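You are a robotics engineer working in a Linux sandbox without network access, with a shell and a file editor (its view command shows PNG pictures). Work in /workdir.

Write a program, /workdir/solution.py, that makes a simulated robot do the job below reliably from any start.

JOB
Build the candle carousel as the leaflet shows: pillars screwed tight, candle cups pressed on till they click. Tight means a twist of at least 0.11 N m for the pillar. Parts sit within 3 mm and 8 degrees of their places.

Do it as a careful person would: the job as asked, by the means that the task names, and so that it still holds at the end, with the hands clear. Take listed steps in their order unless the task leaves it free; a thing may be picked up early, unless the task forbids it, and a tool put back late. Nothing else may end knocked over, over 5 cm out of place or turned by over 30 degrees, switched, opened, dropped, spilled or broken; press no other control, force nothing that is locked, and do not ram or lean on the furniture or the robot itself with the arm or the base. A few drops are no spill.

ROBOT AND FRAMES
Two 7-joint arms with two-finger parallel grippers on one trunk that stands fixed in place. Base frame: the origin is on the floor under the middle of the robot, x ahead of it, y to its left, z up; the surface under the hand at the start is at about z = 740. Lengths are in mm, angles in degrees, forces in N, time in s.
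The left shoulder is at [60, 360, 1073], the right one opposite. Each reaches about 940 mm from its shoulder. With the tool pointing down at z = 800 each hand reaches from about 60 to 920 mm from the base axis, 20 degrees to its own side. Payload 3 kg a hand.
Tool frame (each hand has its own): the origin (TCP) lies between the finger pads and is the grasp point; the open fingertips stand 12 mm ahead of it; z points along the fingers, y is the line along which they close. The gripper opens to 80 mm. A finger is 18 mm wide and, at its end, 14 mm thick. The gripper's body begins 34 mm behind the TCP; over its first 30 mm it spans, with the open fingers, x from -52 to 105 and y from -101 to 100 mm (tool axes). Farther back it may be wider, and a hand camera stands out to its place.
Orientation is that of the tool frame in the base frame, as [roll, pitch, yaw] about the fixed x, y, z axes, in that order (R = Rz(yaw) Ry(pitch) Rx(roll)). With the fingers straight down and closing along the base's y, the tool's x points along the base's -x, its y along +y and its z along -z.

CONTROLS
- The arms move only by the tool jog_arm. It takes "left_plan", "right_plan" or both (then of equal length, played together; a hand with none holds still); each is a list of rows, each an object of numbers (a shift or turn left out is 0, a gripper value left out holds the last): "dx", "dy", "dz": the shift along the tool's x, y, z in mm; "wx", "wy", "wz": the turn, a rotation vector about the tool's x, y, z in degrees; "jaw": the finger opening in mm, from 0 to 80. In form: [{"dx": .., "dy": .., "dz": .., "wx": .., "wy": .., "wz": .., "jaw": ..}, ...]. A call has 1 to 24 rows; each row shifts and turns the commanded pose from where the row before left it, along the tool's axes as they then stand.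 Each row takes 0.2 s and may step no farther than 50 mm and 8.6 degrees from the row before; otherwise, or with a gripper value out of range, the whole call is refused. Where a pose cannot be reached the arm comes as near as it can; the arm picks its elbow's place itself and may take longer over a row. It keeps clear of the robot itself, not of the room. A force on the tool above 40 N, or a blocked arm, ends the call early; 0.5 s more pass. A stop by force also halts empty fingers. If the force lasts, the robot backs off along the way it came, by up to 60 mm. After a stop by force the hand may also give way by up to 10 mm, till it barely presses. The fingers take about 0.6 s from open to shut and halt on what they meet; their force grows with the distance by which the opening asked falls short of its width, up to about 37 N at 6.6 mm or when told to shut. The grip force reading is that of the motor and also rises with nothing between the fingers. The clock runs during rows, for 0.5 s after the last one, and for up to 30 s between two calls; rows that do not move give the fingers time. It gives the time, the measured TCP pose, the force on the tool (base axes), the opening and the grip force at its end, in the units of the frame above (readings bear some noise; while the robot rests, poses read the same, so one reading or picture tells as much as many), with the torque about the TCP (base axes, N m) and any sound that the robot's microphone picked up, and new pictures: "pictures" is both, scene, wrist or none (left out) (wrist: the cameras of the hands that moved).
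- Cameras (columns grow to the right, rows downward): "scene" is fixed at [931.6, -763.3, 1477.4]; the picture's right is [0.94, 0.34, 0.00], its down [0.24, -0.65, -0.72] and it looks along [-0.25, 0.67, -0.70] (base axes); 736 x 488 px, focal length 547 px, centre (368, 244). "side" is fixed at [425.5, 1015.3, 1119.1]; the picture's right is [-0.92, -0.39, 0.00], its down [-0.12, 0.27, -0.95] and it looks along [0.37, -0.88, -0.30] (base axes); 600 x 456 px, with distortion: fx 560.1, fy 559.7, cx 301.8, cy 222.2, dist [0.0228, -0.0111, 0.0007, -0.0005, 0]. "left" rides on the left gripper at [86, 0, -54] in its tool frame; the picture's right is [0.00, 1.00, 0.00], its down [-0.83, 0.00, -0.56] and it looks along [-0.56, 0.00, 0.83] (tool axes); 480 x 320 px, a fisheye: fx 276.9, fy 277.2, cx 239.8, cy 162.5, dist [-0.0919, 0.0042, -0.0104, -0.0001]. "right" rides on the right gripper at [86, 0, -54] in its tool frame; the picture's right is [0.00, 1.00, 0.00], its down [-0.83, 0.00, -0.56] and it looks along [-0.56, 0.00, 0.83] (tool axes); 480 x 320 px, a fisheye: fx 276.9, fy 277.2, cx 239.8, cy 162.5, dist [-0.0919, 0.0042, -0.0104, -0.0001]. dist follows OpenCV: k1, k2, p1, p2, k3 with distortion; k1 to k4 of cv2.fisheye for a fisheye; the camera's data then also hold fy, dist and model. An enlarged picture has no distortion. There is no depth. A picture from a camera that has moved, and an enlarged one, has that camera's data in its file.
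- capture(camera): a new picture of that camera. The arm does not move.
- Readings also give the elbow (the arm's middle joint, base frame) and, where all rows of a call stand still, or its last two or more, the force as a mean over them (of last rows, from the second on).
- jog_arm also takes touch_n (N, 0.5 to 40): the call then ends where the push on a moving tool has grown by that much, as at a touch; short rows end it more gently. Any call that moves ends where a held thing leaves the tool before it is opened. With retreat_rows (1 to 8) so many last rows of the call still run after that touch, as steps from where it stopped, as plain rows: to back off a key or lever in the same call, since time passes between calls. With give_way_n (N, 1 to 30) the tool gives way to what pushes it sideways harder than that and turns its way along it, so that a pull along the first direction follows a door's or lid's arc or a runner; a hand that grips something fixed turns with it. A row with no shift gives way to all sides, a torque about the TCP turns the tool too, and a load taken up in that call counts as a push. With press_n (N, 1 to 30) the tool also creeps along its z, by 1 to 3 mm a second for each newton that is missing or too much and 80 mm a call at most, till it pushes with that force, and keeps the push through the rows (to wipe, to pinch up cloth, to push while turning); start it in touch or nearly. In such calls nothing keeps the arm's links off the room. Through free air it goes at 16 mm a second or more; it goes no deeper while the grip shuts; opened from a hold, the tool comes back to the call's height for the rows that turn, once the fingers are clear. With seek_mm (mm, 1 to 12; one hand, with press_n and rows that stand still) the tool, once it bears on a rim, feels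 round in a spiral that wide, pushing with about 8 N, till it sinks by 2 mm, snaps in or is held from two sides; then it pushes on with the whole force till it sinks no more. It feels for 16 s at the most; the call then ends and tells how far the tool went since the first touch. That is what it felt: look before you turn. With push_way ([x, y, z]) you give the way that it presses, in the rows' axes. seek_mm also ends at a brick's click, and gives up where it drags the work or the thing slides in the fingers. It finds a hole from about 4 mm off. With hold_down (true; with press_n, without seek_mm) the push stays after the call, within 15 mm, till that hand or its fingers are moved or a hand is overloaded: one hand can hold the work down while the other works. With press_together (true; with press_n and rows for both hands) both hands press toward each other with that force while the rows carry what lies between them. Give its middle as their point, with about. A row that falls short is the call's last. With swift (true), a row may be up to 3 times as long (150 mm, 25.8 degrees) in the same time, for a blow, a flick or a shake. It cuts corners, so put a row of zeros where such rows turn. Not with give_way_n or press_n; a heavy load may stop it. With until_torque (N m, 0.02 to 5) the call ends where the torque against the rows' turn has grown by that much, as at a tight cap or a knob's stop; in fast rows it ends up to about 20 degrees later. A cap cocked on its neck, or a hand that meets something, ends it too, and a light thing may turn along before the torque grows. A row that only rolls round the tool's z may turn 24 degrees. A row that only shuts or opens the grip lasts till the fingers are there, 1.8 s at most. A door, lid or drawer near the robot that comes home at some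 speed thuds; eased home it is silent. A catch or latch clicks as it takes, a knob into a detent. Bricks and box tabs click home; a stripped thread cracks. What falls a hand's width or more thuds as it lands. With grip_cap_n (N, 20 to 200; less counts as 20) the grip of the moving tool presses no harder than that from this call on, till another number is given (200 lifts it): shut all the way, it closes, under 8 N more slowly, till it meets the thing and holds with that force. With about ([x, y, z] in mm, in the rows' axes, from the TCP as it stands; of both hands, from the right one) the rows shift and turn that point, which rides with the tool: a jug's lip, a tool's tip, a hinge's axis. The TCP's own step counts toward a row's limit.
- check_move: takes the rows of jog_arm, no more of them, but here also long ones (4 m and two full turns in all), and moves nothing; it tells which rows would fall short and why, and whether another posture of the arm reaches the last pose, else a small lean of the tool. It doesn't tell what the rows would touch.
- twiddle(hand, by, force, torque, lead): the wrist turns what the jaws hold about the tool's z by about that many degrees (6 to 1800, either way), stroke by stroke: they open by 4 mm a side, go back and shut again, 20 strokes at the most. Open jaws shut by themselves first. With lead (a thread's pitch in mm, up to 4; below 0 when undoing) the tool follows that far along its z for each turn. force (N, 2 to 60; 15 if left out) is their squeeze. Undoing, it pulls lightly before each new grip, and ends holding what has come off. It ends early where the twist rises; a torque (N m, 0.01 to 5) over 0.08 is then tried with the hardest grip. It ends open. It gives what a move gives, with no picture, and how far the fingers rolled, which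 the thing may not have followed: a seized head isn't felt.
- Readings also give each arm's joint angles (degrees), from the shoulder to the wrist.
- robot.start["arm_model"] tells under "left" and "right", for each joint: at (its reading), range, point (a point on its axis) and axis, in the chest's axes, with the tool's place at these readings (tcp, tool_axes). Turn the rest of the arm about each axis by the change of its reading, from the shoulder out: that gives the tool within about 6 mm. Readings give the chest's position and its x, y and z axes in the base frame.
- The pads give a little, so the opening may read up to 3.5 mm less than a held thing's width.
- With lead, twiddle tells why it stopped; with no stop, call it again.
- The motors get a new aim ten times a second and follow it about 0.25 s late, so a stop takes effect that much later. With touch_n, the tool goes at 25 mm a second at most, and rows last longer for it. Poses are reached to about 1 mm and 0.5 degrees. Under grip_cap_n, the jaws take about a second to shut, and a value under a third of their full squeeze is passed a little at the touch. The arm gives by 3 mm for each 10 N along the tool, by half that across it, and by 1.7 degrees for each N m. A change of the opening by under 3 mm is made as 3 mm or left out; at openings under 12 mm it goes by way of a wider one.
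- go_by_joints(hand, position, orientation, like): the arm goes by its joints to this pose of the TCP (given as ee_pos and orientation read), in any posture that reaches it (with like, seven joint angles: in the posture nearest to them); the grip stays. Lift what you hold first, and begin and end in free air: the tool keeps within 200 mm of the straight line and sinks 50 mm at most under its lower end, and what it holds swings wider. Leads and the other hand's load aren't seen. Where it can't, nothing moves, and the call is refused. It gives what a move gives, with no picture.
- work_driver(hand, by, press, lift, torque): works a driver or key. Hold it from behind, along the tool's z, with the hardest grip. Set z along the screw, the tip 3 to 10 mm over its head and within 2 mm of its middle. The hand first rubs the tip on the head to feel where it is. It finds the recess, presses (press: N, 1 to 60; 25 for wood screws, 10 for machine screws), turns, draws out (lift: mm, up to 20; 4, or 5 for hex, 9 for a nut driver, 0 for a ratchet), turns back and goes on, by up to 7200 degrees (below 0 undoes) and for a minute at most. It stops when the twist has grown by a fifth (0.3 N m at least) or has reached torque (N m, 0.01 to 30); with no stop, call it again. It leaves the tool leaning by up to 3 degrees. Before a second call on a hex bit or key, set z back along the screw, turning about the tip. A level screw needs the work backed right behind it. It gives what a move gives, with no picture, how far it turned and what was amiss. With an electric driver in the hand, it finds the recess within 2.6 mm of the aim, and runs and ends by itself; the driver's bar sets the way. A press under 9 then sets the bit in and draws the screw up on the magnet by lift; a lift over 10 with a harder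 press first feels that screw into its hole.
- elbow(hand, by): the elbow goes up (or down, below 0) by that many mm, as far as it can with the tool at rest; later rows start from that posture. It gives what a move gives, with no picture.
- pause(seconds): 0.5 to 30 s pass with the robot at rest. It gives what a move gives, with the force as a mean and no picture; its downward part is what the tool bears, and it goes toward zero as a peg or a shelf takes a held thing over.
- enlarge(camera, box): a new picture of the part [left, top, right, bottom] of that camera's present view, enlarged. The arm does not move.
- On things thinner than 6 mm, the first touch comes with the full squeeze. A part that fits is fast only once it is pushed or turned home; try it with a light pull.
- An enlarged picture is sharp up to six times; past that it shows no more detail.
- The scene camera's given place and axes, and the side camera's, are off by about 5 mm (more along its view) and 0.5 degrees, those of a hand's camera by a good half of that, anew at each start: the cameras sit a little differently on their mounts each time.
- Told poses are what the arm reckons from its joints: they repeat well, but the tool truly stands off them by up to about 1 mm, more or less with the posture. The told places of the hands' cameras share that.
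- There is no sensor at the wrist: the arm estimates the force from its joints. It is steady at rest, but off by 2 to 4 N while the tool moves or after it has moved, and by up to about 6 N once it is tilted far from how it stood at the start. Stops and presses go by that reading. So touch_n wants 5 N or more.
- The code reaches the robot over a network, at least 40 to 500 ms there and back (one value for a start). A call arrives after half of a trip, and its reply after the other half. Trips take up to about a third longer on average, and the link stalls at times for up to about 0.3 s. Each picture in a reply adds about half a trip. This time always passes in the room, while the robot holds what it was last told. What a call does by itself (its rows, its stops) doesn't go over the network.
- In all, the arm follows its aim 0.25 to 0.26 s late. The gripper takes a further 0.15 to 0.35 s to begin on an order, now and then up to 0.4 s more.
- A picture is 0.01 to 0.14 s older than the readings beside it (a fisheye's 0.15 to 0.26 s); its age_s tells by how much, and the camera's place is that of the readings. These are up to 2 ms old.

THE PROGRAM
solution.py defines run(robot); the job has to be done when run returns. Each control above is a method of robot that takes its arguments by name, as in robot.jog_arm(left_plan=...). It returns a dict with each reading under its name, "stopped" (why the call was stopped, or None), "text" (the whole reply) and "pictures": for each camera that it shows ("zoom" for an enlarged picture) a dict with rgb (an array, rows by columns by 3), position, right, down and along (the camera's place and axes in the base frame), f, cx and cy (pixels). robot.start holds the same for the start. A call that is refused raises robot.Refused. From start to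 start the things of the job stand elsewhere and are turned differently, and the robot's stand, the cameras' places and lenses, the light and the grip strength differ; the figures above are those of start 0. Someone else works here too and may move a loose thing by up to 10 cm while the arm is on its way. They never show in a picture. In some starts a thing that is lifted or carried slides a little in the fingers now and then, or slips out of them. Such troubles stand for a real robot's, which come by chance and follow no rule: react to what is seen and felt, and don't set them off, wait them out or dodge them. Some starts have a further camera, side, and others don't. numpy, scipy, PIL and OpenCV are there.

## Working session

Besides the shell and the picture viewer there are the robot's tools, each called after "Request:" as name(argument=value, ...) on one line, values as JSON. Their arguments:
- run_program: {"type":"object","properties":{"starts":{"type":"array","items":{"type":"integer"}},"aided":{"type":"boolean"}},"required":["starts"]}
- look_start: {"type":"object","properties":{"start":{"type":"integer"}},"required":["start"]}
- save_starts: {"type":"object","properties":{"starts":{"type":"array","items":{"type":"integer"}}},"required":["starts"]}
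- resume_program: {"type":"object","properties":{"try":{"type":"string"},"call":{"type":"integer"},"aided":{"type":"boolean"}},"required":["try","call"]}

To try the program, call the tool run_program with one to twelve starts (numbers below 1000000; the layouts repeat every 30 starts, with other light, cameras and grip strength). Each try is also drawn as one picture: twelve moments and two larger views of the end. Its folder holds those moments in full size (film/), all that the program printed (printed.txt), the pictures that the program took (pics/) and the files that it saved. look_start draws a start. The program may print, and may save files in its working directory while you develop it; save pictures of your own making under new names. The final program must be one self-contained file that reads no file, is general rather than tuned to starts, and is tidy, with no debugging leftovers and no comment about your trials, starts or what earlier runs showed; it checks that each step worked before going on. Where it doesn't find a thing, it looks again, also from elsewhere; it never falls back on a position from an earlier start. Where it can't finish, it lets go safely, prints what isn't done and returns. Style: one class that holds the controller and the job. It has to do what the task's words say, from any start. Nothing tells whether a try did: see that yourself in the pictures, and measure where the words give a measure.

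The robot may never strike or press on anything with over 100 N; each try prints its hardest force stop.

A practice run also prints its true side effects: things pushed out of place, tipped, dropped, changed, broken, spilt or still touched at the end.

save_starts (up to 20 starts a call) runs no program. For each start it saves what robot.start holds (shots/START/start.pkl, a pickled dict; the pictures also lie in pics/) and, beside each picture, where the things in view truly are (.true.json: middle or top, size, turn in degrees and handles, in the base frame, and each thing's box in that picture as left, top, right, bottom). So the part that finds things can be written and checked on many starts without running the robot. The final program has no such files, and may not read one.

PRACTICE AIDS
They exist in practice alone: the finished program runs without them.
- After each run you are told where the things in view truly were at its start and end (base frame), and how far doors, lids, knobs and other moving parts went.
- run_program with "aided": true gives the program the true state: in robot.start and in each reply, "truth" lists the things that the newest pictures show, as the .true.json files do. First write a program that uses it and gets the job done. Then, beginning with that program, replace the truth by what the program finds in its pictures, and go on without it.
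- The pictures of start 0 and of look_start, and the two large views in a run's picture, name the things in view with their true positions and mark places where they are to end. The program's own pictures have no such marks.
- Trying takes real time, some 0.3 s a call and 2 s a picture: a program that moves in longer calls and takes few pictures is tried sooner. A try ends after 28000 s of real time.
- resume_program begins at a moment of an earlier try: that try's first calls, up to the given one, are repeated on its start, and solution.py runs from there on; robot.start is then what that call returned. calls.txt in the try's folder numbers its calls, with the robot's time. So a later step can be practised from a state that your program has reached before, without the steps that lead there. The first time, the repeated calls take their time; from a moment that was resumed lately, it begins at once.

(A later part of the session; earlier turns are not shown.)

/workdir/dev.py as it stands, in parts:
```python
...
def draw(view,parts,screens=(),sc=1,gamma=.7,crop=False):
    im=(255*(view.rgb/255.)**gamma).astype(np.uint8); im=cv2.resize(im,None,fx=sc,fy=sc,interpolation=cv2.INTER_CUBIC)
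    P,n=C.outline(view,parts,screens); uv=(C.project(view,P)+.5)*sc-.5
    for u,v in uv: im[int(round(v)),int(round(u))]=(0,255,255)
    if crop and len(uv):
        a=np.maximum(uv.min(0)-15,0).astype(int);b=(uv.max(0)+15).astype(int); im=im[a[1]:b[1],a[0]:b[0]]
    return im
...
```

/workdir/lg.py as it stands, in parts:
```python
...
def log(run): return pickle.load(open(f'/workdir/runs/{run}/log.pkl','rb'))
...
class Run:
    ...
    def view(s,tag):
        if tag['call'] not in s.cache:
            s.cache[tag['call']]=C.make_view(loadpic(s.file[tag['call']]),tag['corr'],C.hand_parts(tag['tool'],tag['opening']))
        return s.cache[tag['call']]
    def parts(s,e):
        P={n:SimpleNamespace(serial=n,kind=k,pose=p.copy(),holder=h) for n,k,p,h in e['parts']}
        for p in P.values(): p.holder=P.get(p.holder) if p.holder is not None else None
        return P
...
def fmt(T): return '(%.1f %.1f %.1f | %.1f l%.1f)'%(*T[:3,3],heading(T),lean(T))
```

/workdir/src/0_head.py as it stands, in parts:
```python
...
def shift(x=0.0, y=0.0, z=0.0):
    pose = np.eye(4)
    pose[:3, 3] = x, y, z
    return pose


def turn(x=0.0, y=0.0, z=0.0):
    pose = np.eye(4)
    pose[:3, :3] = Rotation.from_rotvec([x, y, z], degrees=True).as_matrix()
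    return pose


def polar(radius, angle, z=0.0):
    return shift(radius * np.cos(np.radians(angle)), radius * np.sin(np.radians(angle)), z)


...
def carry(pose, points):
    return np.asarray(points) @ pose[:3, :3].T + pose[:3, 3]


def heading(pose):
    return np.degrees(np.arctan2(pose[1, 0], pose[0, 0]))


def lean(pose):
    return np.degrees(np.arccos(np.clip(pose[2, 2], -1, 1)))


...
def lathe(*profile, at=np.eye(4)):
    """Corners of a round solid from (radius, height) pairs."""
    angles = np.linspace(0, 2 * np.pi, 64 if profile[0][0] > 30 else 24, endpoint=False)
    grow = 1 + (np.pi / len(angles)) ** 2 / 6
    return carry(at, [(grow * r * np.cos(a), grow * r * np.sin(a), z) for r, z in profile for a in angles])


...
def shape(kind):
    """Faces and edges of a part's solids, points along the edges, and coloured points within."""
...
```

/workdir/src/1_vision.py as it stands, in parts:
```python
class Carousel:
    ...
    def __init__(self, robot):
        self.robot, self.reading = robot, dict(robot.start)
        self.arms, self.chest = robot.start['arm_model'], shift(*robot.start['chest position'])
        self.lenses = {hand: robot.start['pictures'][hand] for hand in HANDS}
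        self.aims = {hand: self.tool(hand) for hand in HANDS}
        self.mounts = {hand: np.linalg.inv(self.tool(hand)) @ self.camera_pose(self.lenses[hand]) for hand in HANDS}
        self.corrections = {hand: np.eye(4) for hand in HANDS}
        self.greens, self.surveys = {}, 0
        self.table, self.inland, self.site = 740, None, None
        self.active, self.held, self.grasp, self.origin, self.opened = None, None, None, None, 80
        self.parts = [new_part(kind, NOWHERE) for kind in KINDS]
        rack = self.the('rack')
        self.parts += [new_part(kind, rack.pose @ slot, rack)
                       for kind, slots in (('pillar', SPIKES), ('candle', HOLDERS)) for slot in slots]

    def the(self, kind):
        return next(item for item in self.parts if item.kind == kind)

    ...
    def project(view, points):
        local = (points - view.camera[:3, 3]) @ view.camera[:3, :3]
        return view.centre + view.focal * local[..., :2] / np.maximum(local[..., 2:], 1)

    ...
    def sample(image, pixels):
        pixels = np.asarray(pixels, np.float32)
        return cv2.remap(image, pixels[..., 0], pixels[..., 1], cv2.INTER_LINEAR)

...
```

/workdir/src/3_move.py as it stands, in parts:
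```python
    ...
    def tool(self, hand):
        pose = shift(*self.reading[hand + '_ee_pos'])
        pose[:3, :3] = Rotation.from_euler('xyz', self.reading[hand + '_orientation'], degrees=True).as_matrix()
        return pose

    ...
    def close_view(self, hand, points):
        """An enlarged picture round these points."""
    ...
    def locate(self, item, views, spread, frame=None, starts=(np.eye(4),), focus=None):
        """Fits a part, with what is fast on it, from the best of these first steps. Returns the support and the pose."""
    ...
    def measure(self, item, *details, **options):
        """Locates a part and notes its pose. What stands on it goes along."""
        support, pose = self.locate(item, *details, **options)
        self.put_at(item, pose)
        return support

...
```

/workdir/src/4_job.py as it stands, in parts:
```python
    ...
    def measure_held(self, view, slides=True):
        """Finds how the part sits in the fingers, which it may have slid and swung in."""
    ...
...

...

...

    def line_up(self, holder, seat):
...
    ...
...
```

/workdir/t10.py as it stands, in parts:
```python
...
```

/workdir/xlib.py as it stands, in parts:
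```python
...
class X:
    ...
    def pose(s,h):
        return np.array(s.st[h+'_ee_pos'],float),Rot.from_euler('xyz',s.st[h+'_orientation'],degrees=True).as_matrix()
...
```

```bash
            raise RuntimeError(f'the {self.held.kind} has slipped out of the fingers')

    def release(self, holder=None):
        item, hand = self.held, self.active
        self.held, item.holder = None, holder
        self.jaws(hand, self.opened)
        self.lift(45)

    def set_down(self, pose, azimuth):
        """Sets the held part on the table at this pose, turned so that the hand's camera is toward the azimuth."""
        item, hand, spot = self.held, self.active, shift(*carry(pose, shape(self.held.kind).middle))
        pose = spot @ turn(z=azimuth - heading(pose @ self.grasp)) @ np.linalg.inv(spot) @ pose
        self.travel(hand, pose @ self.grasp, 25)
        self.measure_held(self.wide_view(hand))
        self.touch_down(pose)
        self.put_at(item, shift(*(item.pose - pose)[:2, 3]) @ pose)
        self.release()

    def let_go(self):
        """Frees the hand after a mishap. What it still holds is put on a free spot; what it lost has to be found."""
        item, hand = self.held, self.active
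        if item:
            item.doubtful = True
            with suppress(RuntimeError):
                self.measure_held(self.wide_view(hand))
                attitude = item.pose if lean(item.pose) > 45 else np.eye(4)
                pose, _ = self.roomy_pose(item, hand, self.grasp, [attitude], self.relief(self.besides(item)))
                if pose is not None and item.kind != 'base' and not self.origin[1] is self.the('base'):
                    return self.set_down(pose, heading(pose @ self.grasp))
            if self.held and self.reading[hand + '_opening'] > 3:
                self.move(hand, [shift(z=self.table - item.pose[2, 3] - 5) @ self.aims[hand]], 3, touch_n=6)
            elif self.held:
                self.put_at(item, self.origin[0])
                item.holder = self.origin[1]
        self.held = None
        if hand:
            self.jaws(hand, self.opened)
            self.move(hand, [shift(z=50) @ self.aims[hand]], 10)

    def slide(self, item, goal, rise):
        """Carries the base, or turns the platter, along a low and straight way."""
        holder, angle, way = item.holder, wrap(heading(goal) - heading(item.pose)), (goal - item.pose)[:3, 3]
        shares = np.linspace(0, 1, 3 + int(abs(angle) / 14))
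        path = np.array([shift(*way * share) @ item.pose @ turn(z=angle * share) for share in shares])
        maps = self.relief(self.besides(*self.stack(item)))
        eases = np.min([self.eases(item, pose, maps, False) for pose in path], 0)
        plan = self.pair(item, eases, eases)
        if plan.score <= 0:
            return False
        self.pick(item, plan, 0)
        self.glide(plan.hand, shift(z=rise) @ path @ self.grasp, 15)
        if rise:
            self.touch_down(goal)
        self.put_at(item, goal)
        self.release(holder)
        self.lift(70 if rise else 10)
        self.orient(item, [self.glance(plan.hand)], 180 if rise else 0, 6 if rise else 2)
        return True

    def fetch(self, items, holder, seat):
        """Takes up the handiest of these parts so that it can go to the seat; returns the seat, with its like turn."""
        for _ in range(7):
            goal = holder.pose @ seat
            options = [(self.plan(item, goal), item) for item in items]
            plan, item = max(options, key=lambda option: option[0].score * (1 + option[1].pose[1, 3] / 2000))
            if plan.score > 0:
                self.pick(item, plan)
                return seat @ plan.turn
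            if not any(self.set_aside(item, goal) for item in items) and not any(self.make_way(item, goal) for item in items):
                break
        raise RuntimeError(f'no way was found to bring the {items[0].kind} to its place')

    def sight_seat(self, holder, seat, view, spread):
        """Where a close view shows a stud, a peg, a ring or a cup."""
        def near(points):
            return np.linalg.norm(points[:, :2] - seat[:2, 3], axis=1) < 15.5

        return self.locate(holder, [view], spread, holder.pose @ seat, focus=near)[1] @ seat

    def sight_foot(self, view):
        """Where a close view shows the foot of the held figure."""
        return self.locate(self.held, [view], (2.5, 2.5, 2, 0, 0, 0), focus=lambda points: points[:, 2] < 8.5)[1]

    def line_up(self, holder, seat):
        """Looks at the seat and at the held part; returns the pose that the part is to be brought to."""
        item, hand, goal = self.held, self.active, holder.pose @ seat
        hover = shift(z=DEPTHS[item.kind] + 22) @ goal @ self.grasp
        if item.kind in ('beam', 'fan'):
            platter = self.the('platter')
            self.glide(hand, [hover @ shift(y=45)], 15, touch_n=9)
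            view = self.wide_view(hand)
            self.measure_held(view)
            self.measure(self.the('base'), [view], (3, 3, 0, 0, 0, 2), focus=lambda points: points[:, 2] > 60)
            view, goal = self.close_view(hand, carry(platter.pose, lathe((20, 120), (20, 175)))), holder.pose @ seat
            shaft = self.locate(platter, [view], (2, 2, 0, 2, 2, 0), platter.pose, focus=lambda points: points[:, 2] > 110)[1]
            return shift(*(shaft @ shift(z=170) - goal)[:2, 3]) @ goal
        self.glide(hand, [hover], 8, touch_n=9)
        view = self.close_view(hand, np.concatenate([carry(pose, lathe((15, 0), (15, 25))) for pose in (goal, item.pose)]))
        self.measure_held(view, False)
        if item.kind in RINGS:
            self.measure(holder, [view], (3, 3, 0, 0, 0, 10))
            goal, ring = holder.pose @ seat, self.sight_seat(holder, seat, view, (2, 2, 2, 0, 0, 0))
            return shift(*(ring - goal + item.pose - self.sight_foot(view))[:2, 3]) @ goal
        return goal if item.kind == 'platter' else self.sight_seat(holder, seat, view, (4, 4, 0, 0, 0, 0))

    def is_seated(self, holder, seat, goal):
        """Whether the held part, which bears on something, has gone home. A cup is pressed till it clicks."""
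        item, hand = self.held, self.active
        if (item.pose - goal)[2, 3] > ENTERED[item.kind]:
            return False
        if item.kind in RINGS:
            view = self.close_view(hand, carry(goal, lathe((18, -4), (18, 20))))
            ring = self.sight_seat(holder, seat, view, (2, 2, 4, 3, 3, 0))
            return (item.pose - ring)[2, 3] < 2.5
        if item.kind == 'cup':
            for force in (26, 30):
                self.press(hand, force, [{}] * 10)
                if any(sound in self.reading['text'] for sound in ('snap', 'click')):
                    return True
            return False
        return True

    def insert(self, holder, seat):
        """Sets the held part into or onto its seat. Where it bears too high, it is lifted and tried a little aside."""
        item, hand, depth = self.held, self.active, DEPTHS[self.held.kind]
        self.travel(hand, holder.pose @ seat @ self.grasp, depth + 35)
        for x, y in PECKS:
            view = self.glance(hand)
            if self.measure(self.the('base'), [view], (5, 5, 0, 0, 0, 0)) < 0.12:
                raise RuntimeError('the base is not where it was')
            self.measure_held(view)
            if not self.ease(hand, (holder.pose @ seat @ self.grasp)[None], self.opened - 4, self.relief(self.besides(item))):
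                raise RuntimeError(f'the {item.kind} sits badly in the fingers')
            aside = shift(*carry(turn(z=heading(self.tool(hand))), (x, y, 0)))
            goal = aside @ self.line_up(holder, seat)
            self.glide(hand, [shift(z=depth + 4) @ goal @ self.grasp], 8, touch_n=9)
            if item.kind == 'beam' and not self.move(hand, [shift(z=26) @ goal @ self.grasp], 2.5, touch_n=6):
                goal = aside @ holder.pose @ seat
                self.glide(hand, [shift(z=22) @ goal @ self.grasp])
            if (item.pose - goal)[2, 3] < 30:
                self.touch_down(goal)
                self.press(hand, 6, [{}] * (3 + int((item.pose - goal)[2, 3] / 3)))
                if self.is_seated(holder, seat, goal):
                    return
            self.lift(depth + 22 - (item.pose - goal)[2, 3])
        raise RuntimeError(f'the {item.kind} does not go into its place')

    # ------------------------------------------------------------------ the job

    def in_the_way(self, site):
        """What stands on the base's way to a site, or too near that site."""
        base, found = self.the('base'), []
        line = np.linspace(base.pose[:2, 3], site[:2, 3], 12)
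        for item in self.besides(base):
            points = carry(item.pose, np.concatenate(shape(item.kind).dots)[::5])
            gaps = np.linalg.norm(points[:, None, :2] - line, axis=2)
            wanted = np.interp(points[:, 2] - self.table, (30, 45, 140, 165), (122, 135, 150, 190))
            if gaps[:, 2:].min() < 116 or (gaps[:, -1] < wanted).any():
                found.append(item)
        return found

    def choose_site(self):
        """A place for the base within easy reach of both hands, with its studs in line with the right arm."""
        def trouble(spot):
            weights = [100 if item.holder or item.kind not in GRASPS else 1 + shape(item.kind).radius / 80
                       for item in self.in_the_way(spot)]
            return sum(weights) + np.hypot(spot[0, 3] - 660, (spot[1, 3] + 30) / 2) / 40

        spots = [shift(x, y, self.table) for x in range(648, 700, 12) for y in range(-110, 50, 10)]
        angles = np.array((10, 0, -10, -18))
        sites = np.array([[spot @ turn(z=angle) for angle in angles] for spot in spots])
        fixed = [item for item in self.parts if item.kind in ('leaflet', 'rack', 'candle')]
        at_ring = self.ease('right', sites @ shift(y=-34, z=56) @ pointing(-90, -33), 35, self.relief(fixed))
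        at_stud = self.postures('right', (sites @ shift(71, z=180) @ pointing(0)).reshape(-1, 4, 4))[1]
        troubles = (np.array([[trouble(spot)] for spot in spots]) + 0.5 * np.maximum(7 - at_ring, 0)
                    + np.maximum(10 - at_stud.reshape(at_ring.shape), 0) - angles / 50)
        return sites[np.unravel_index(troubles.argmin(), troubles.shape)]

    def draw_base_near(self):
        """Clears the site and brings the bare base there."""
        base = self.the('base')
        for _ in range(3):
            self.put_at(base, base.pose @ turn(z=180 * (abs(wrap(heading(self.site) - heading(base.pose))) > 90)))
            for item in self.in_the_way(self.site):
                if item.kind in GRASPS and not item.holder and not self.set_aside(item):
                    raise RuntimeError(f'the {item.kind} cannot be cleared away')
            off = np.linalg.inv(self.site) @ base.pose
            if abs(heading(off)) < 7 and np.linalg.norm(off[:2, 3]) < 12:
                return
            if not self.slide(base, self.site, 8):
                break
        raise RuntimeError('the base cannot be brought within reach')

    def wind_back(self, collar, angle):
        """Lets go, stands the hand upright and rolls it to so many degrees before the middle of its wrist's range."""
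        hand = self.active
        self.jaws(hand, 31)
        self.glide(hand, [collar @ pointing(heading(self.aims[hand]))], 8)
        roll = (self.reading[hand + '_joint angles'][6] + 45) * HANDS[hand] - angle
        self.aims[hand] = self.aims[hand] @ turn(z=roll)
        number = int(abs(roll) / 23.5) + 1
        self.jog(hand, [{'wz': roll / number}] * number)

    def twist(self, angle):
        """Turns the pillar between the fingers; returns whether it stopped them with the twist of a tight one."""
        self.reading.update(self.robot.twiddle(hand=self.active, by=angle, force=20, torque=TIGHT, lead=1))
        self.aims[self.active] = self.tool(self.active)
        return 'twist' in (self.reading['stopped'] or '')

    def screw(self, pillar, strokes):
        """Runs a pillar down on its stud by long strokes, feels for the thread's end, nips it up and tries the twist."""
        hand, base = self.active, self.the('base')
        collar = shift(*pillar.pose[:2, 3], base.pose[2, 3] + 143)
        self.wind_back(collar, 120 if strokes else 0)
        for left in reversed(range(strokes)):
            self.jaws(hand, 0)
            if self.jog(hand, [{'wz': 24}] * 10 + [{'dz': 0.6}, {'jaw': 31}] + [{'wz': -24}] * (10 if left else 8)):
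                raise RuntimeError('a pillar does not turn')
        self.aims[hand] = self.tool(hand)
        for _ in range(8):
            if self.twist(200):
                self.wind_back(shift(z=-2) @ collar, 0)
                self.jaws(hand, 0)
                self.press(hand, 9, [{}] * 2 + [{'wz': 3}] * 4)
                if self.twist(8):
                    break
        else:
            raise RuntimeError('a pillar does not come tight')
        pillar.fast = True
        self.jaws(hand, 31)
        self.lift(85)
        view = self.wide_view(hand)
        self.measure(base, [view], (3, 3, 0, 0, 0, 10), pillar.pose, [turn(z=angle) for angle in (0, -15, -30, -45)])
        self.orient(base, [view], 9, 3)

    def tighten(self, pillar):
        """Comes back to a pillar that stands on its stud but is not yet tight."""
        self.use('right')
        self.jaws('right', 31)
        self.travel('right', shift(*pillar.pose[:2, 3], self.table + 143) @ pointing(-90), 55)
        self.measure(self.the('base'), [self.glance('right')], (5, 5, 0, 0, 0, 5))
        self.glide('right', [shift(*(pillar.pose - self.aims['right'])[:2, 3]) @ self.aims['right']])
        self.screw(pillar, 0)

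    def present_ring(self, item, platter, seat):
        """Turns the platter so that the hand gets to a ring between the pillars."""
        now, options = platter.pose, []
        take = self.eases(item, item.pose, self.relief(self.besides(item)))
        for angle in range(-180, 180, 10):
            self.put_at(platter, now @ turn(z=angle))
            x, y = (np.linalg.inv(self.the('base').pose) @ platter.pose @ seat)[:2, 3]
            if abs(y) > 1.43 * abs(x):
                leave = self.eases(item, platter.pose @ seat, self.relief(self.besides(item)), False)
                handy = leave * (take.any((1, 2), keepdims=True) | ~take.any())
                plans = (self.pair(item, *ends) for ends in ((leave, leave), (handy, handy), (take, leave)))
                options.append((np.dot((1, 0.3, 0.3), [plan.score for plan in plans]), angle))
        self.put_at(platter, now)
        scores, angles = np.array(options).T
        angle = angles[np.argmax(scores + 0.3 * np.minimum(np.roll(scores, 1), np.roll(scores, -1)) + (angles == 0))]
        if angle and not self.slide(platter, now @ turn(z=angle), 0):
            raise RuntimeError('the platter cannot be turned')

    def square_platter(self):
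        """Turns the platter to stand between the pillars as it does in the leaflet."""
        platter = self.the('platter')
        angle = wrap(heading(self.the('base').pose) - heading(platter.pose), 180)
        if abs(angle) > 4:
            self.slide(platter, platter.pose @ turn(z=angle), 0)

    def mount(self, kind, holder, seat):
        """Brings a part of this kind to its seat and fixes it there."""
        items = [item for item in self.parts if item.kind == kind and self.is_loose(item)]
        if kind in ('house', 'dog'):
            self.inspect(items[0])
        if kind in RINGS:
            self.present_ring(items[0], holder, seat)
        if kind == 'beam':
            self.square_platter()
        seat = self.fetch(items, holder, seat)
        item, hand = self.held, self.active
        self.insert(holder, seat)
        self.held, item.holder, item.fast = None, holder, kind == 'cup'
        self.put_at(holder if kind == 'pillar' else item, shift(*(item.pose - holder.pose @ seat)[:2, 3]) @ holder.pose
                    if kind == 'pillar' else holder.pose @ seat)
        item.pose = holder.pose @ seat
        if kind == 'pillar':
            return self.screw(item, 4)
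        self.jaws(hand, self.opened)
        self.lift(50)
        view = self.glance(hand)
        self.measure(self.the('base'), [view], (4, 4, 0, 0, 0, 1))
        if self.seen(item, [view]) < 0.1:
            item.doubtful = True
            raise RuntimeError(f'the {kind} has not stayed in its place')

    def empty_seats(self):
        """The leaflet's steps that are still to do, in its order: a kind of part, its holder and its pose on that."""
        base, platter = self.the('base'), self.the('platter')
        cups = [item for item in self.stack(base) if item.kind == 'cup']
        seats = [*(('pillar', base, seat) for seat in STUDS), ('platter', base, shift(z=24)),
                 *((kind, platter, seat) for kind, seat in RINGS.items()), *(('cup', base, seat) for seat in PEGS),
                 *(('candle', cup, shift(z=12)) for cup in cups), ('beam', base, shift(z=145)), ('fan', platter, shift(z=154))]
        return [(kind, holder, seat) for kind, holder, seat in seats
                if not any(item.kind == kind and item.holder is holder
                           and np.linalg.norm((item.pose - holder.pose @ seat)[:3, 3]) < 20 for item in self.parts)]

    def slack_pillars(self):
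        return [item for item in self.stack(self.the('base')) if item.kind == 'pillar' and not item.fast]

    def work(self):
        """Looks over the table and does what is left. Returns True if that look found nothing left to do."""
        self.survey()
        if self.site is None:
            self.site = self.choose_site()
        for item in self.parts:
            if lean(item.pose) > 45:
                self.stand_up(item)
                return False
        if not self.empty_seats():
            return True
        if len(self.stack(self.the('base'))) == 1:
            self.draw_base_near()
        for pillar in self.slack_pillars():
            self.tighten(pillar)
        while self.empty_seats():
            self.mount(*self.empty_seats()[0])
        return False

    def run(self):
        """Works on till the carousel is seen to be whole, or till several rounds in a row have got no further."""
        fewest, idle, done = np.inf, 0, False
        while idle < 8 and not done:
            try:
                done = self.work()
            except Exception as mishap:
                print(f'Looking again, because {mishap}.')
                with suppress(Exception):
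                    self.let_go()
            left = len(self.empty_seats())
            fewest, idle = min(fewest, left), idle + 1 if left >= fewest else 0
        for hand in HANDS:
            with suppress(Exception):
                self.park(hand)
        undone = [f'place a {kind}' for kind, _, _ in self.empty_seats()] + ['tighten a pillar' for _ in self.slack_pillars()]
        print('The carousel is built.' if done else f'Not done: {", ".join(undone) or "the last check"}.')


E
python3 - <<'E'
def sub(f,a,b):
    s=open(f).read(); assert s.count(a)==1,(f,a,s.count(a)); open(f,'w').write(s.replace(a,b))
H='/workdir/src/0_head.py'
sub(H,"from functools","from contextlib import suppress\nfrom functools")
sub(H,"HANDS = dict","TIGHT = 0.115\nHANDS = dict")
J='/workdir/src/4_job.py'
sub(J,'''        self.held, item.holder, item.fast = None, holder, kind == 'cup'
        self.put_at(holder if kind == 'pillar' else item, shift(*(item.pose - holder.pose @ seat)[:2, 3]) @ holder.pose
                    if kind == 'pillar' else holder.pose @ seat)
        item.pose = holder.pose @ seat
''','''        if kind == 'pillar':
            self.put_at(holder, shift(*(item.pose - holder.pose @ seat)[:2, 3]) @ holder.pose)
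        self.held, item.holder, item.pose, item.fast = None, holder, holder.pose @ seat, kind == 'cup'
''')
sub(J,"        frame, before = shift(*tool[:3, 3]) @ turn(z=heading(tool)), item.pose\n","        frame = shift(*tool[:3, 3]) @ turn(z=heading(tool))\n")
sub(J,"not self.origin[1] is self.the('base')","self.origin[1] is not self.the('base')")
E
cat > t10.py <<'E'
from lg import *
import sys
def mkc(R,e):
    c=Carousel.__new__(Carousel); P=R.parts(e); c.parts=list(P.values())
    for p in c.parts: p.fast=False; p.doubtful=False
    tag=e['views'][-1]; c.active=tag['hand']; c.held=P.get(e['held']); c.tool=lambda h:tag['tool']; c.reading={c.active+'_opening':tag['opening']}
    return c,P,R.view(tag)
if __name__=='__main__':
  R=Run('017_start61')
  for e in R.L:
    P=R.parts(e)
    if P[e['item']].kind=='platter' and e['spread'][3]==3:
        c,P,v=mkc(R,e); pl=P[e['item']]
        ring=c.sight_seat(pl,RINGS['tree'],v,(2,2,4,3,3,0)); foot=c.sight_foot(v)
        print(e['views'][-1]['call'],'kin %.1f'%(c.held.pose-pl.pose@RINGS['tree'])[2,3],'vis',np.round((c.held.pose-ring)[:3,3],1),'foot-ring',np.round((foot-ring)[:3,3],1),'lean %.1f'%lean(ring))
E
python3 t10.py; grep -a DOWN runs/017_start61/printed.txt
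```

```text
204 kin -1.0 vis [ 0.6  0.8 -4.7] foot-ring [ 0.4  0.8 -5. ] lean 2.2
215 kin 2.2 vis [ 0.3  0.5 -2.1] foot-ring [ 0.4  0.1 -2. ] lean 0.3
222 kin -1.0 vis [-0.5  1.1 -5.3] foot-ring [ 0.1  1.6 -5.4] lean 1.8
228 kin 2.7 vis [-0.4 -2.   6. ] foot-ring [ 0.1 -1.1  6.1] lean 1.7
239 kin -1.3 vis [ 1.   2.1 -5.1] foot-ring [ 1.2  2.6 -5.2] lean 2.3
DOWN off 0 proud -1.1 [0.5 1.1] False
DOWN off 1 proud 2.4 [0.9 1.2] True
DOWN off -1 proud -1.1 [0.3 0.9] True
DOWN off 2 proud 2.6 [0.6 1.8] True
DOWN off -2 proud -1.3 [0.5 0.2] True
```

```bash
cd /workdir; cat > t11.py <<'E'
from t10 import *
R=Run('017_start61'); ims=[]
for e in R.L:
    P=R.parts(e)
    if P[e['item']].kind=='platter' and e['spread'][3]==3:
        c,P,v=mkc(R,e); pl=P[e['item']]
        q,T=c.locate(pl,[v],(2,2,2,4,4,3),pl.pose)
        ring=T@RINGS['tree']; foot=c.sight_foot(v)
        print(e['views'][-1]['call'],'q%.2f'%q,'kin %.1f'%(c.held.pose-pl.pose@RINGS['tree'])[2,3],'vis',np.round((c.held.pose-ring)[:3,3],1),'foot-ring',np.round((foot-ring)[:3,3],1),'lean %.1f'%lean(ring))
        ims.append(draw(v,[part('platter',T),c.held],sc=1))
cv2.imwrite('pics/m0.png',np.hstack([i[:330] for i in ims[:4]])[...,::-1])
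E
python3 t11.py
```

```text
204 q0.26 kin -1.0 vis [ 0.  -1.5 -3.9] foot-ring [-0.2 -1.5 -4.2] lean 4.3
215 q0.23 kin 2.2 vis [ 1.9 -0.1 -1.2] foot-ring [ 2.  -0.4 -1. ] lean 3.3
222 q0.23 kin -1.0 vis [-0.6 -1.2 -4.2] foot-ring [-0.  -0.7 -4.3] lean 4.9
228 q0.26 kin 2.7 vis [ 1.6  0.6 -1. ] foot-ring [ 2.   1.4 -0.8] lean 3.3
239 q0.22 kin -1.3 vis [ 1.   1.7 -4.5] foot-ring [ 1.2  2.1 -4.7] lean 4.1
```

View /workdir/pics/m0.png

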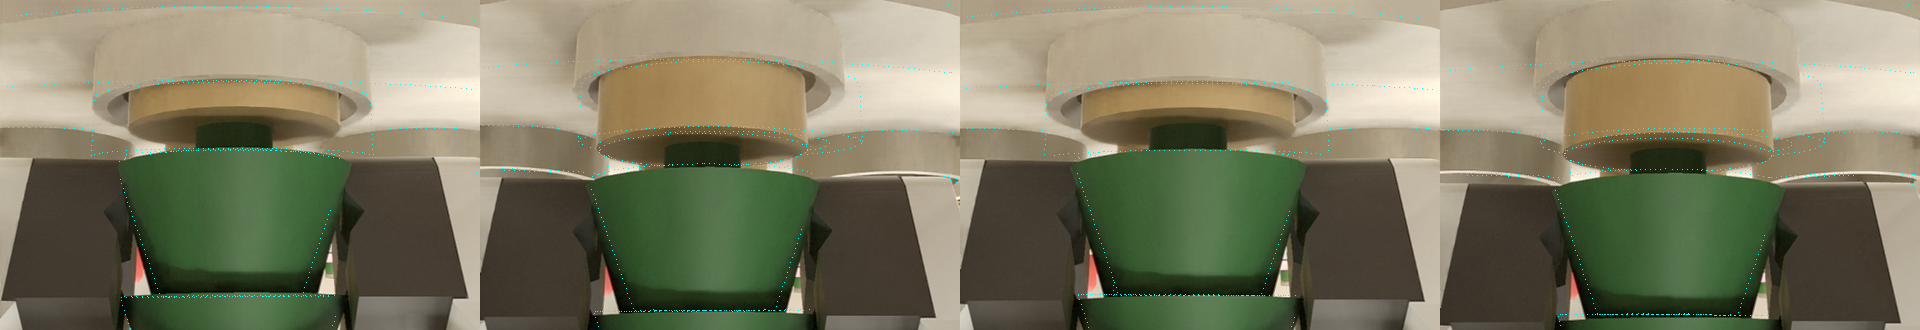

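```bash
cd /workdir; python3 - <<'E'
def sub(f,a,b):
    s=open(f).read(); assert s.count(a)==1,(f,a,s.count(a)); open(f,'w').write(s.replace(a,b))
def between(f,a,b,new):
    s=open(f).read(); i=s.index(a); j=s.index(b,i) if b else len(s); open(f,'w').write(s[:i]+new+s[j:])
J='src/4_job.py'
between(J,"    def sight_foot(","    def line_up(",'''    def foot_tint(self, view):
        """How blue, against red, the view is low on the held figure's foot. The ring is bluer than the foot."""
        front = shift(*self.held.pose[:3, 3]) @ turn(z=heading(self.tool(self.active)))
        points = carry(front, [polar(11, angle, z)[:3, 3] for angle in range(-40, 41, 10) for z in (2.2, 3, 3.8)])
        red, _, blue = self.sample(view.rgb, self.project(view, points)[None])[0].T
        return np.median(np.log((blue + 4) / (red + 4)))

''')
sub(J,'''            goal, ring = holder.pose @ seat, self.sight_seat(holder, seat, view, (2, 2, 2, 0, 0, 0))
            return shift(*(ring - goal + item.pose - self.sight_foot(view))[:2, 3]) @ goal
''','''            self.measure(item, [view], (2.5, 2.5, 2, 0, 0, 0), focus=lambda points: points[:, 2] < 8.5)
            self.grasp, self.bare_tint = np.linalg.inv(item.pose) @ self.tool(hand), self.foot_tint(view)
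            return polar(-1, heading(self.tool(hand))) @ self.sight_seat(holder, seat, view, (2, 2, 2, 0, 0, 0))
''')
sub(J,'''            view = self.close_view(hand, carry(goal, lathe((18, -4), (18, 20))))
            ring = self.sight_seat(holder, seat, view, (2, 2, 4, 3, 3, 0))
            return (item.pose - ring)[2, 3] < 2.5
''','''            return self.foot_tint(self.close_view(hand, carry(goal, lathe((18, -4), (18, 20))))) > self.bare_tint + 0.15
''')
sub(J,"def is_seated(self, holder, seat, goal):","def is_seated(self, goal):")
sub(J,"self.is_seated(holder, seat, goal)","self.is_seated(goal)")
sub('src/1_vision.py',"self.origin, self.opened = None, None, None, None, 80\n","self.origin = None, None, None, None\n        self.opened, self.bare_tint = 80, 0.0\n")
E
cat > t11.py <<'E'
from t10 import *
R=Run('017_start61'); ims=[]
for e in R.L:
    P=R.parts(e)
    if P[e['item']].kind=='platter':
        c,P,v=mkc(R,e); pl=P[e['item']]
        c.measure(c.held,[v],(2.5,2.5,2,0,0,0),focus=lambda p:p[:,2]<8.5) if not e['spread'][3] else 0
        print(e['views'][-1]['call'],e['spread'][3],'%.2f'%c.foot_tint(v),end=' | ')
print()
R=Run('018_start112')
for e in R.L:
    if e['by']=='foot':
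        c,P,v=mkc(R,e); pl=c.the('platter'); k=c.held.kind; seat=RINGS[k]
        q=c.measure(pl,[v],(3,3,0,0,0,10)); q2=c.measure(c.held,[v],(2.5,2.5,2,0,0,0),focus=lambda p:p[:,2]<8.5); ring=c.sight_seat(pl,seat,v,(2,2,2,0,0,0))
        front=shift(*ring[:3,3])@turn(z=heading(c.tool(0))); pts=carry(front,[polar(15,a,z)[:3,3] for a in range(-40,41,10) for z in (2,4)]); r,_,b=c.sample(v.rgb,c.project(v,pts)[None])[0].T
        print(e['views'][-1]['call'],k,'q %.2f %.2f'%(q,q2),fmt(pl.pose),'ring d',np.round((ring-pl.pose@seat)[:3,3],1),'foot',fmt(c.held.pose),'tint foot %.2f ring %.2f'%(c.foot_tint(v),np.median(np.log((b+4)/(r+4)))))
E
python3 t11.py
cat > t12.py <<'E'
from t10 import *
import time
# in-hand slide detection: false alarms and recovery of synthetic slides
rng=np.random.default_rng(1)
for name in sys.argv[1:]:
  R=Run(name)
  for e in R.L:
    tag=e['views'][-1]
    if e['held']==e['item'] and not tag['zoom']:
        c,P,v=mkc(R,e); it=c.held
        if it.kind=='base': continue
        it.pose=e['after'].copy(); t0=time.time(); c.measure_held(v); T=it.pose.copy(); dt=time.time()-t0
        cs=shape(it.kind).corners; err=lambda A,B:np.linalg.norm(carry(A,cs)-carry(B,cs),axis=1).max()
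        out=[]; F=shift(*tag['tool'][:3,3])@turn(z=heading(tag['tool']))
        for s in ((0,0,5,0),(0,0,11,0),(4,0,9,6),(0,0,3,-10)):
            it.pose=F@shift(*s[:3])@turn(y=s[3])@np.linalg.inv(F)@T; c.measure_held(v); out.append('%.1f'%err(it.pose,T))
        print(name[-3:],tag['call'],it.kind,'change %.1f'%err(T,e['after']),'residual',*out,'%.1fs'%dt)
E
(python3 t12.py 018_start112 018_start114 > f0.txt 2>&1 & python3 t12.py 018_start90 018_start110 > f1.txt 2>&1; wait); cat f0.txt f1.txt
```

```text
195 0 -0.77 | 202 0 -0.83 | 204 3 -0.33 | 206 0 -0.80 | 213 0 -0.84 | 215 3 -0.83 | 217 0 -0.79 | 220 0 -0.82 | 222 3 -0.32 | 224 0 -0.79 | 226 0 -0.83 | 228 3 -0.85 | 230 0 -0.79 | 237 0 -0.84 | 239 3 -0.33 | 
114 tree q 0.23 0.46 (696.8 -29.1 764.0 | -39.9 l0.3) ring d [-2.1 -0.1 -1.5] foot (686.3 -2.1 798.6 | 5.7 l0.6) tint foot -0.82 ring -0.28
122 tree q 0.29 0.44 (696.8 -29.5 764.0 | -36.5 l0.3) ring d [-0.1 -2.1 -1.1] foot (689.8 2.2 799.1 | -1.7 l0.5) tint foot -0.79 ring -0.25
130 tree q 0.24 0.47 (697.2 -29.2 764.0 | -39.8 l0.3) ring d [-2.2 -0.3 -1.6] foot (689.3 0.6 798.6 | -0.0 l0.5) tint foot -0.79 ring -0.26
138 tree q 0.23 0.51 (696.8 -29.1 764.0 | -39.3 l0.3) ring d [-1.4 -0.6 -1.8] foot (688.8 -0.8 798.6 | 1.0 l0.1) tint foot -0.80 ring -0.27
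146 tree q 0.29 0.50 (696.5 -29.0 764.0 | -37.6 l0.3) ring d [ 0.8 -1.9 -1.2] foot (689.3 0.5 798.7 | -0.7 l0.4) tint foot -0.80 ring -0.26
187 house q 0.32 0.66 (696.7 -31.0 764.0 | -118.8 l0.6) ring d [ 0.5  1.6 -0.6] foot (695.9 -62.8 799.2 | -123.3 l0.8) tint foot -0.78 ring -0.22
241 dog q 0.28 0.48 (696.9 -30.2 764.0 | -5.1 l0.7) ring d [ 0.2  1.2 -0.7] foot (694.4 -62.6 799.6 | -6.5 l0.8) tint foot -0.76 ring -0.20
112 46 platter change 0.1 residual 1.0 1.2 1.7 1.1 1.7s
112 79 pillar change 0.0 residual 1.7 1.8 1.6 1.6 0.9s
112 95 tree change 0.0 residual 0.4 0.6 0.4 0.6 1.1s
112 112 tree change 0.1 residual 0.7 0.8 0.8 0.9 1.0s
112 185 house change 0.1 residual 1.9 2.2 2.0 2.0 0.9s
112 224 dog change 0.7 residual 6.5 6.6 6.5 9.0 0.9s
112 239 dog change 0.4 residual 3.4 3.3 3.7 3.2 1.1s
114 45 pillar change 0.2 residual 2.1 2.1 1.9 1.7 1.0s
114 84 pillar change 0.0 residual 5.5 11.2 14.2 20.0 0.8s
114 131 platter change 0.1 residual 1.9 1.4 1.7 1.3 1.0s
114 150 beam change 0.0 residual 0.9 0.6 0.4 0.6 0.6s
114 153 beam change 0.0 residual 1.1 1.0 0.7 0.7 0.7s
114 173 fan change 0.0 residual 1.0 1.1 1.2 1.4 0.9s
114 186 fan change 0.0 residual 1.2 1.2 1.3 4.5 1.1s
114 189 fan change 0.0 residual 0.9 0.9 1.0 7.5 1.0s
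t90 47 cup change 0.0 residual 3.1 3.3 3.1 3.2 1.6s
t90 67 cup change 0.0 residual 11.3 12.7 2.4 10.7 0.8s
t90 87 cup change 0.0 residual 2.6 1.5 2.2 2.4 0.9s
t90 107 cup change 0.0 residual 0.7 2.0 1.8 0.7 0.8s
t90 127 candle change 0.0 residual 3.5 3.6 3.5 3.8 0.9s
t90 146 candle change 0.1 residual 8.1 8.2 8.4 8.1 0.9s
t90 165 candle change 0.1 residual 5.3 6.3 6.0 9.4 1.0s
t90 185 candle change 0.1 residual 4.5 2.9 10.3 3.1 1.1s
110 47 platter change 0.1 residual 1.6 1.2 1.9 1.0 1.1s
```

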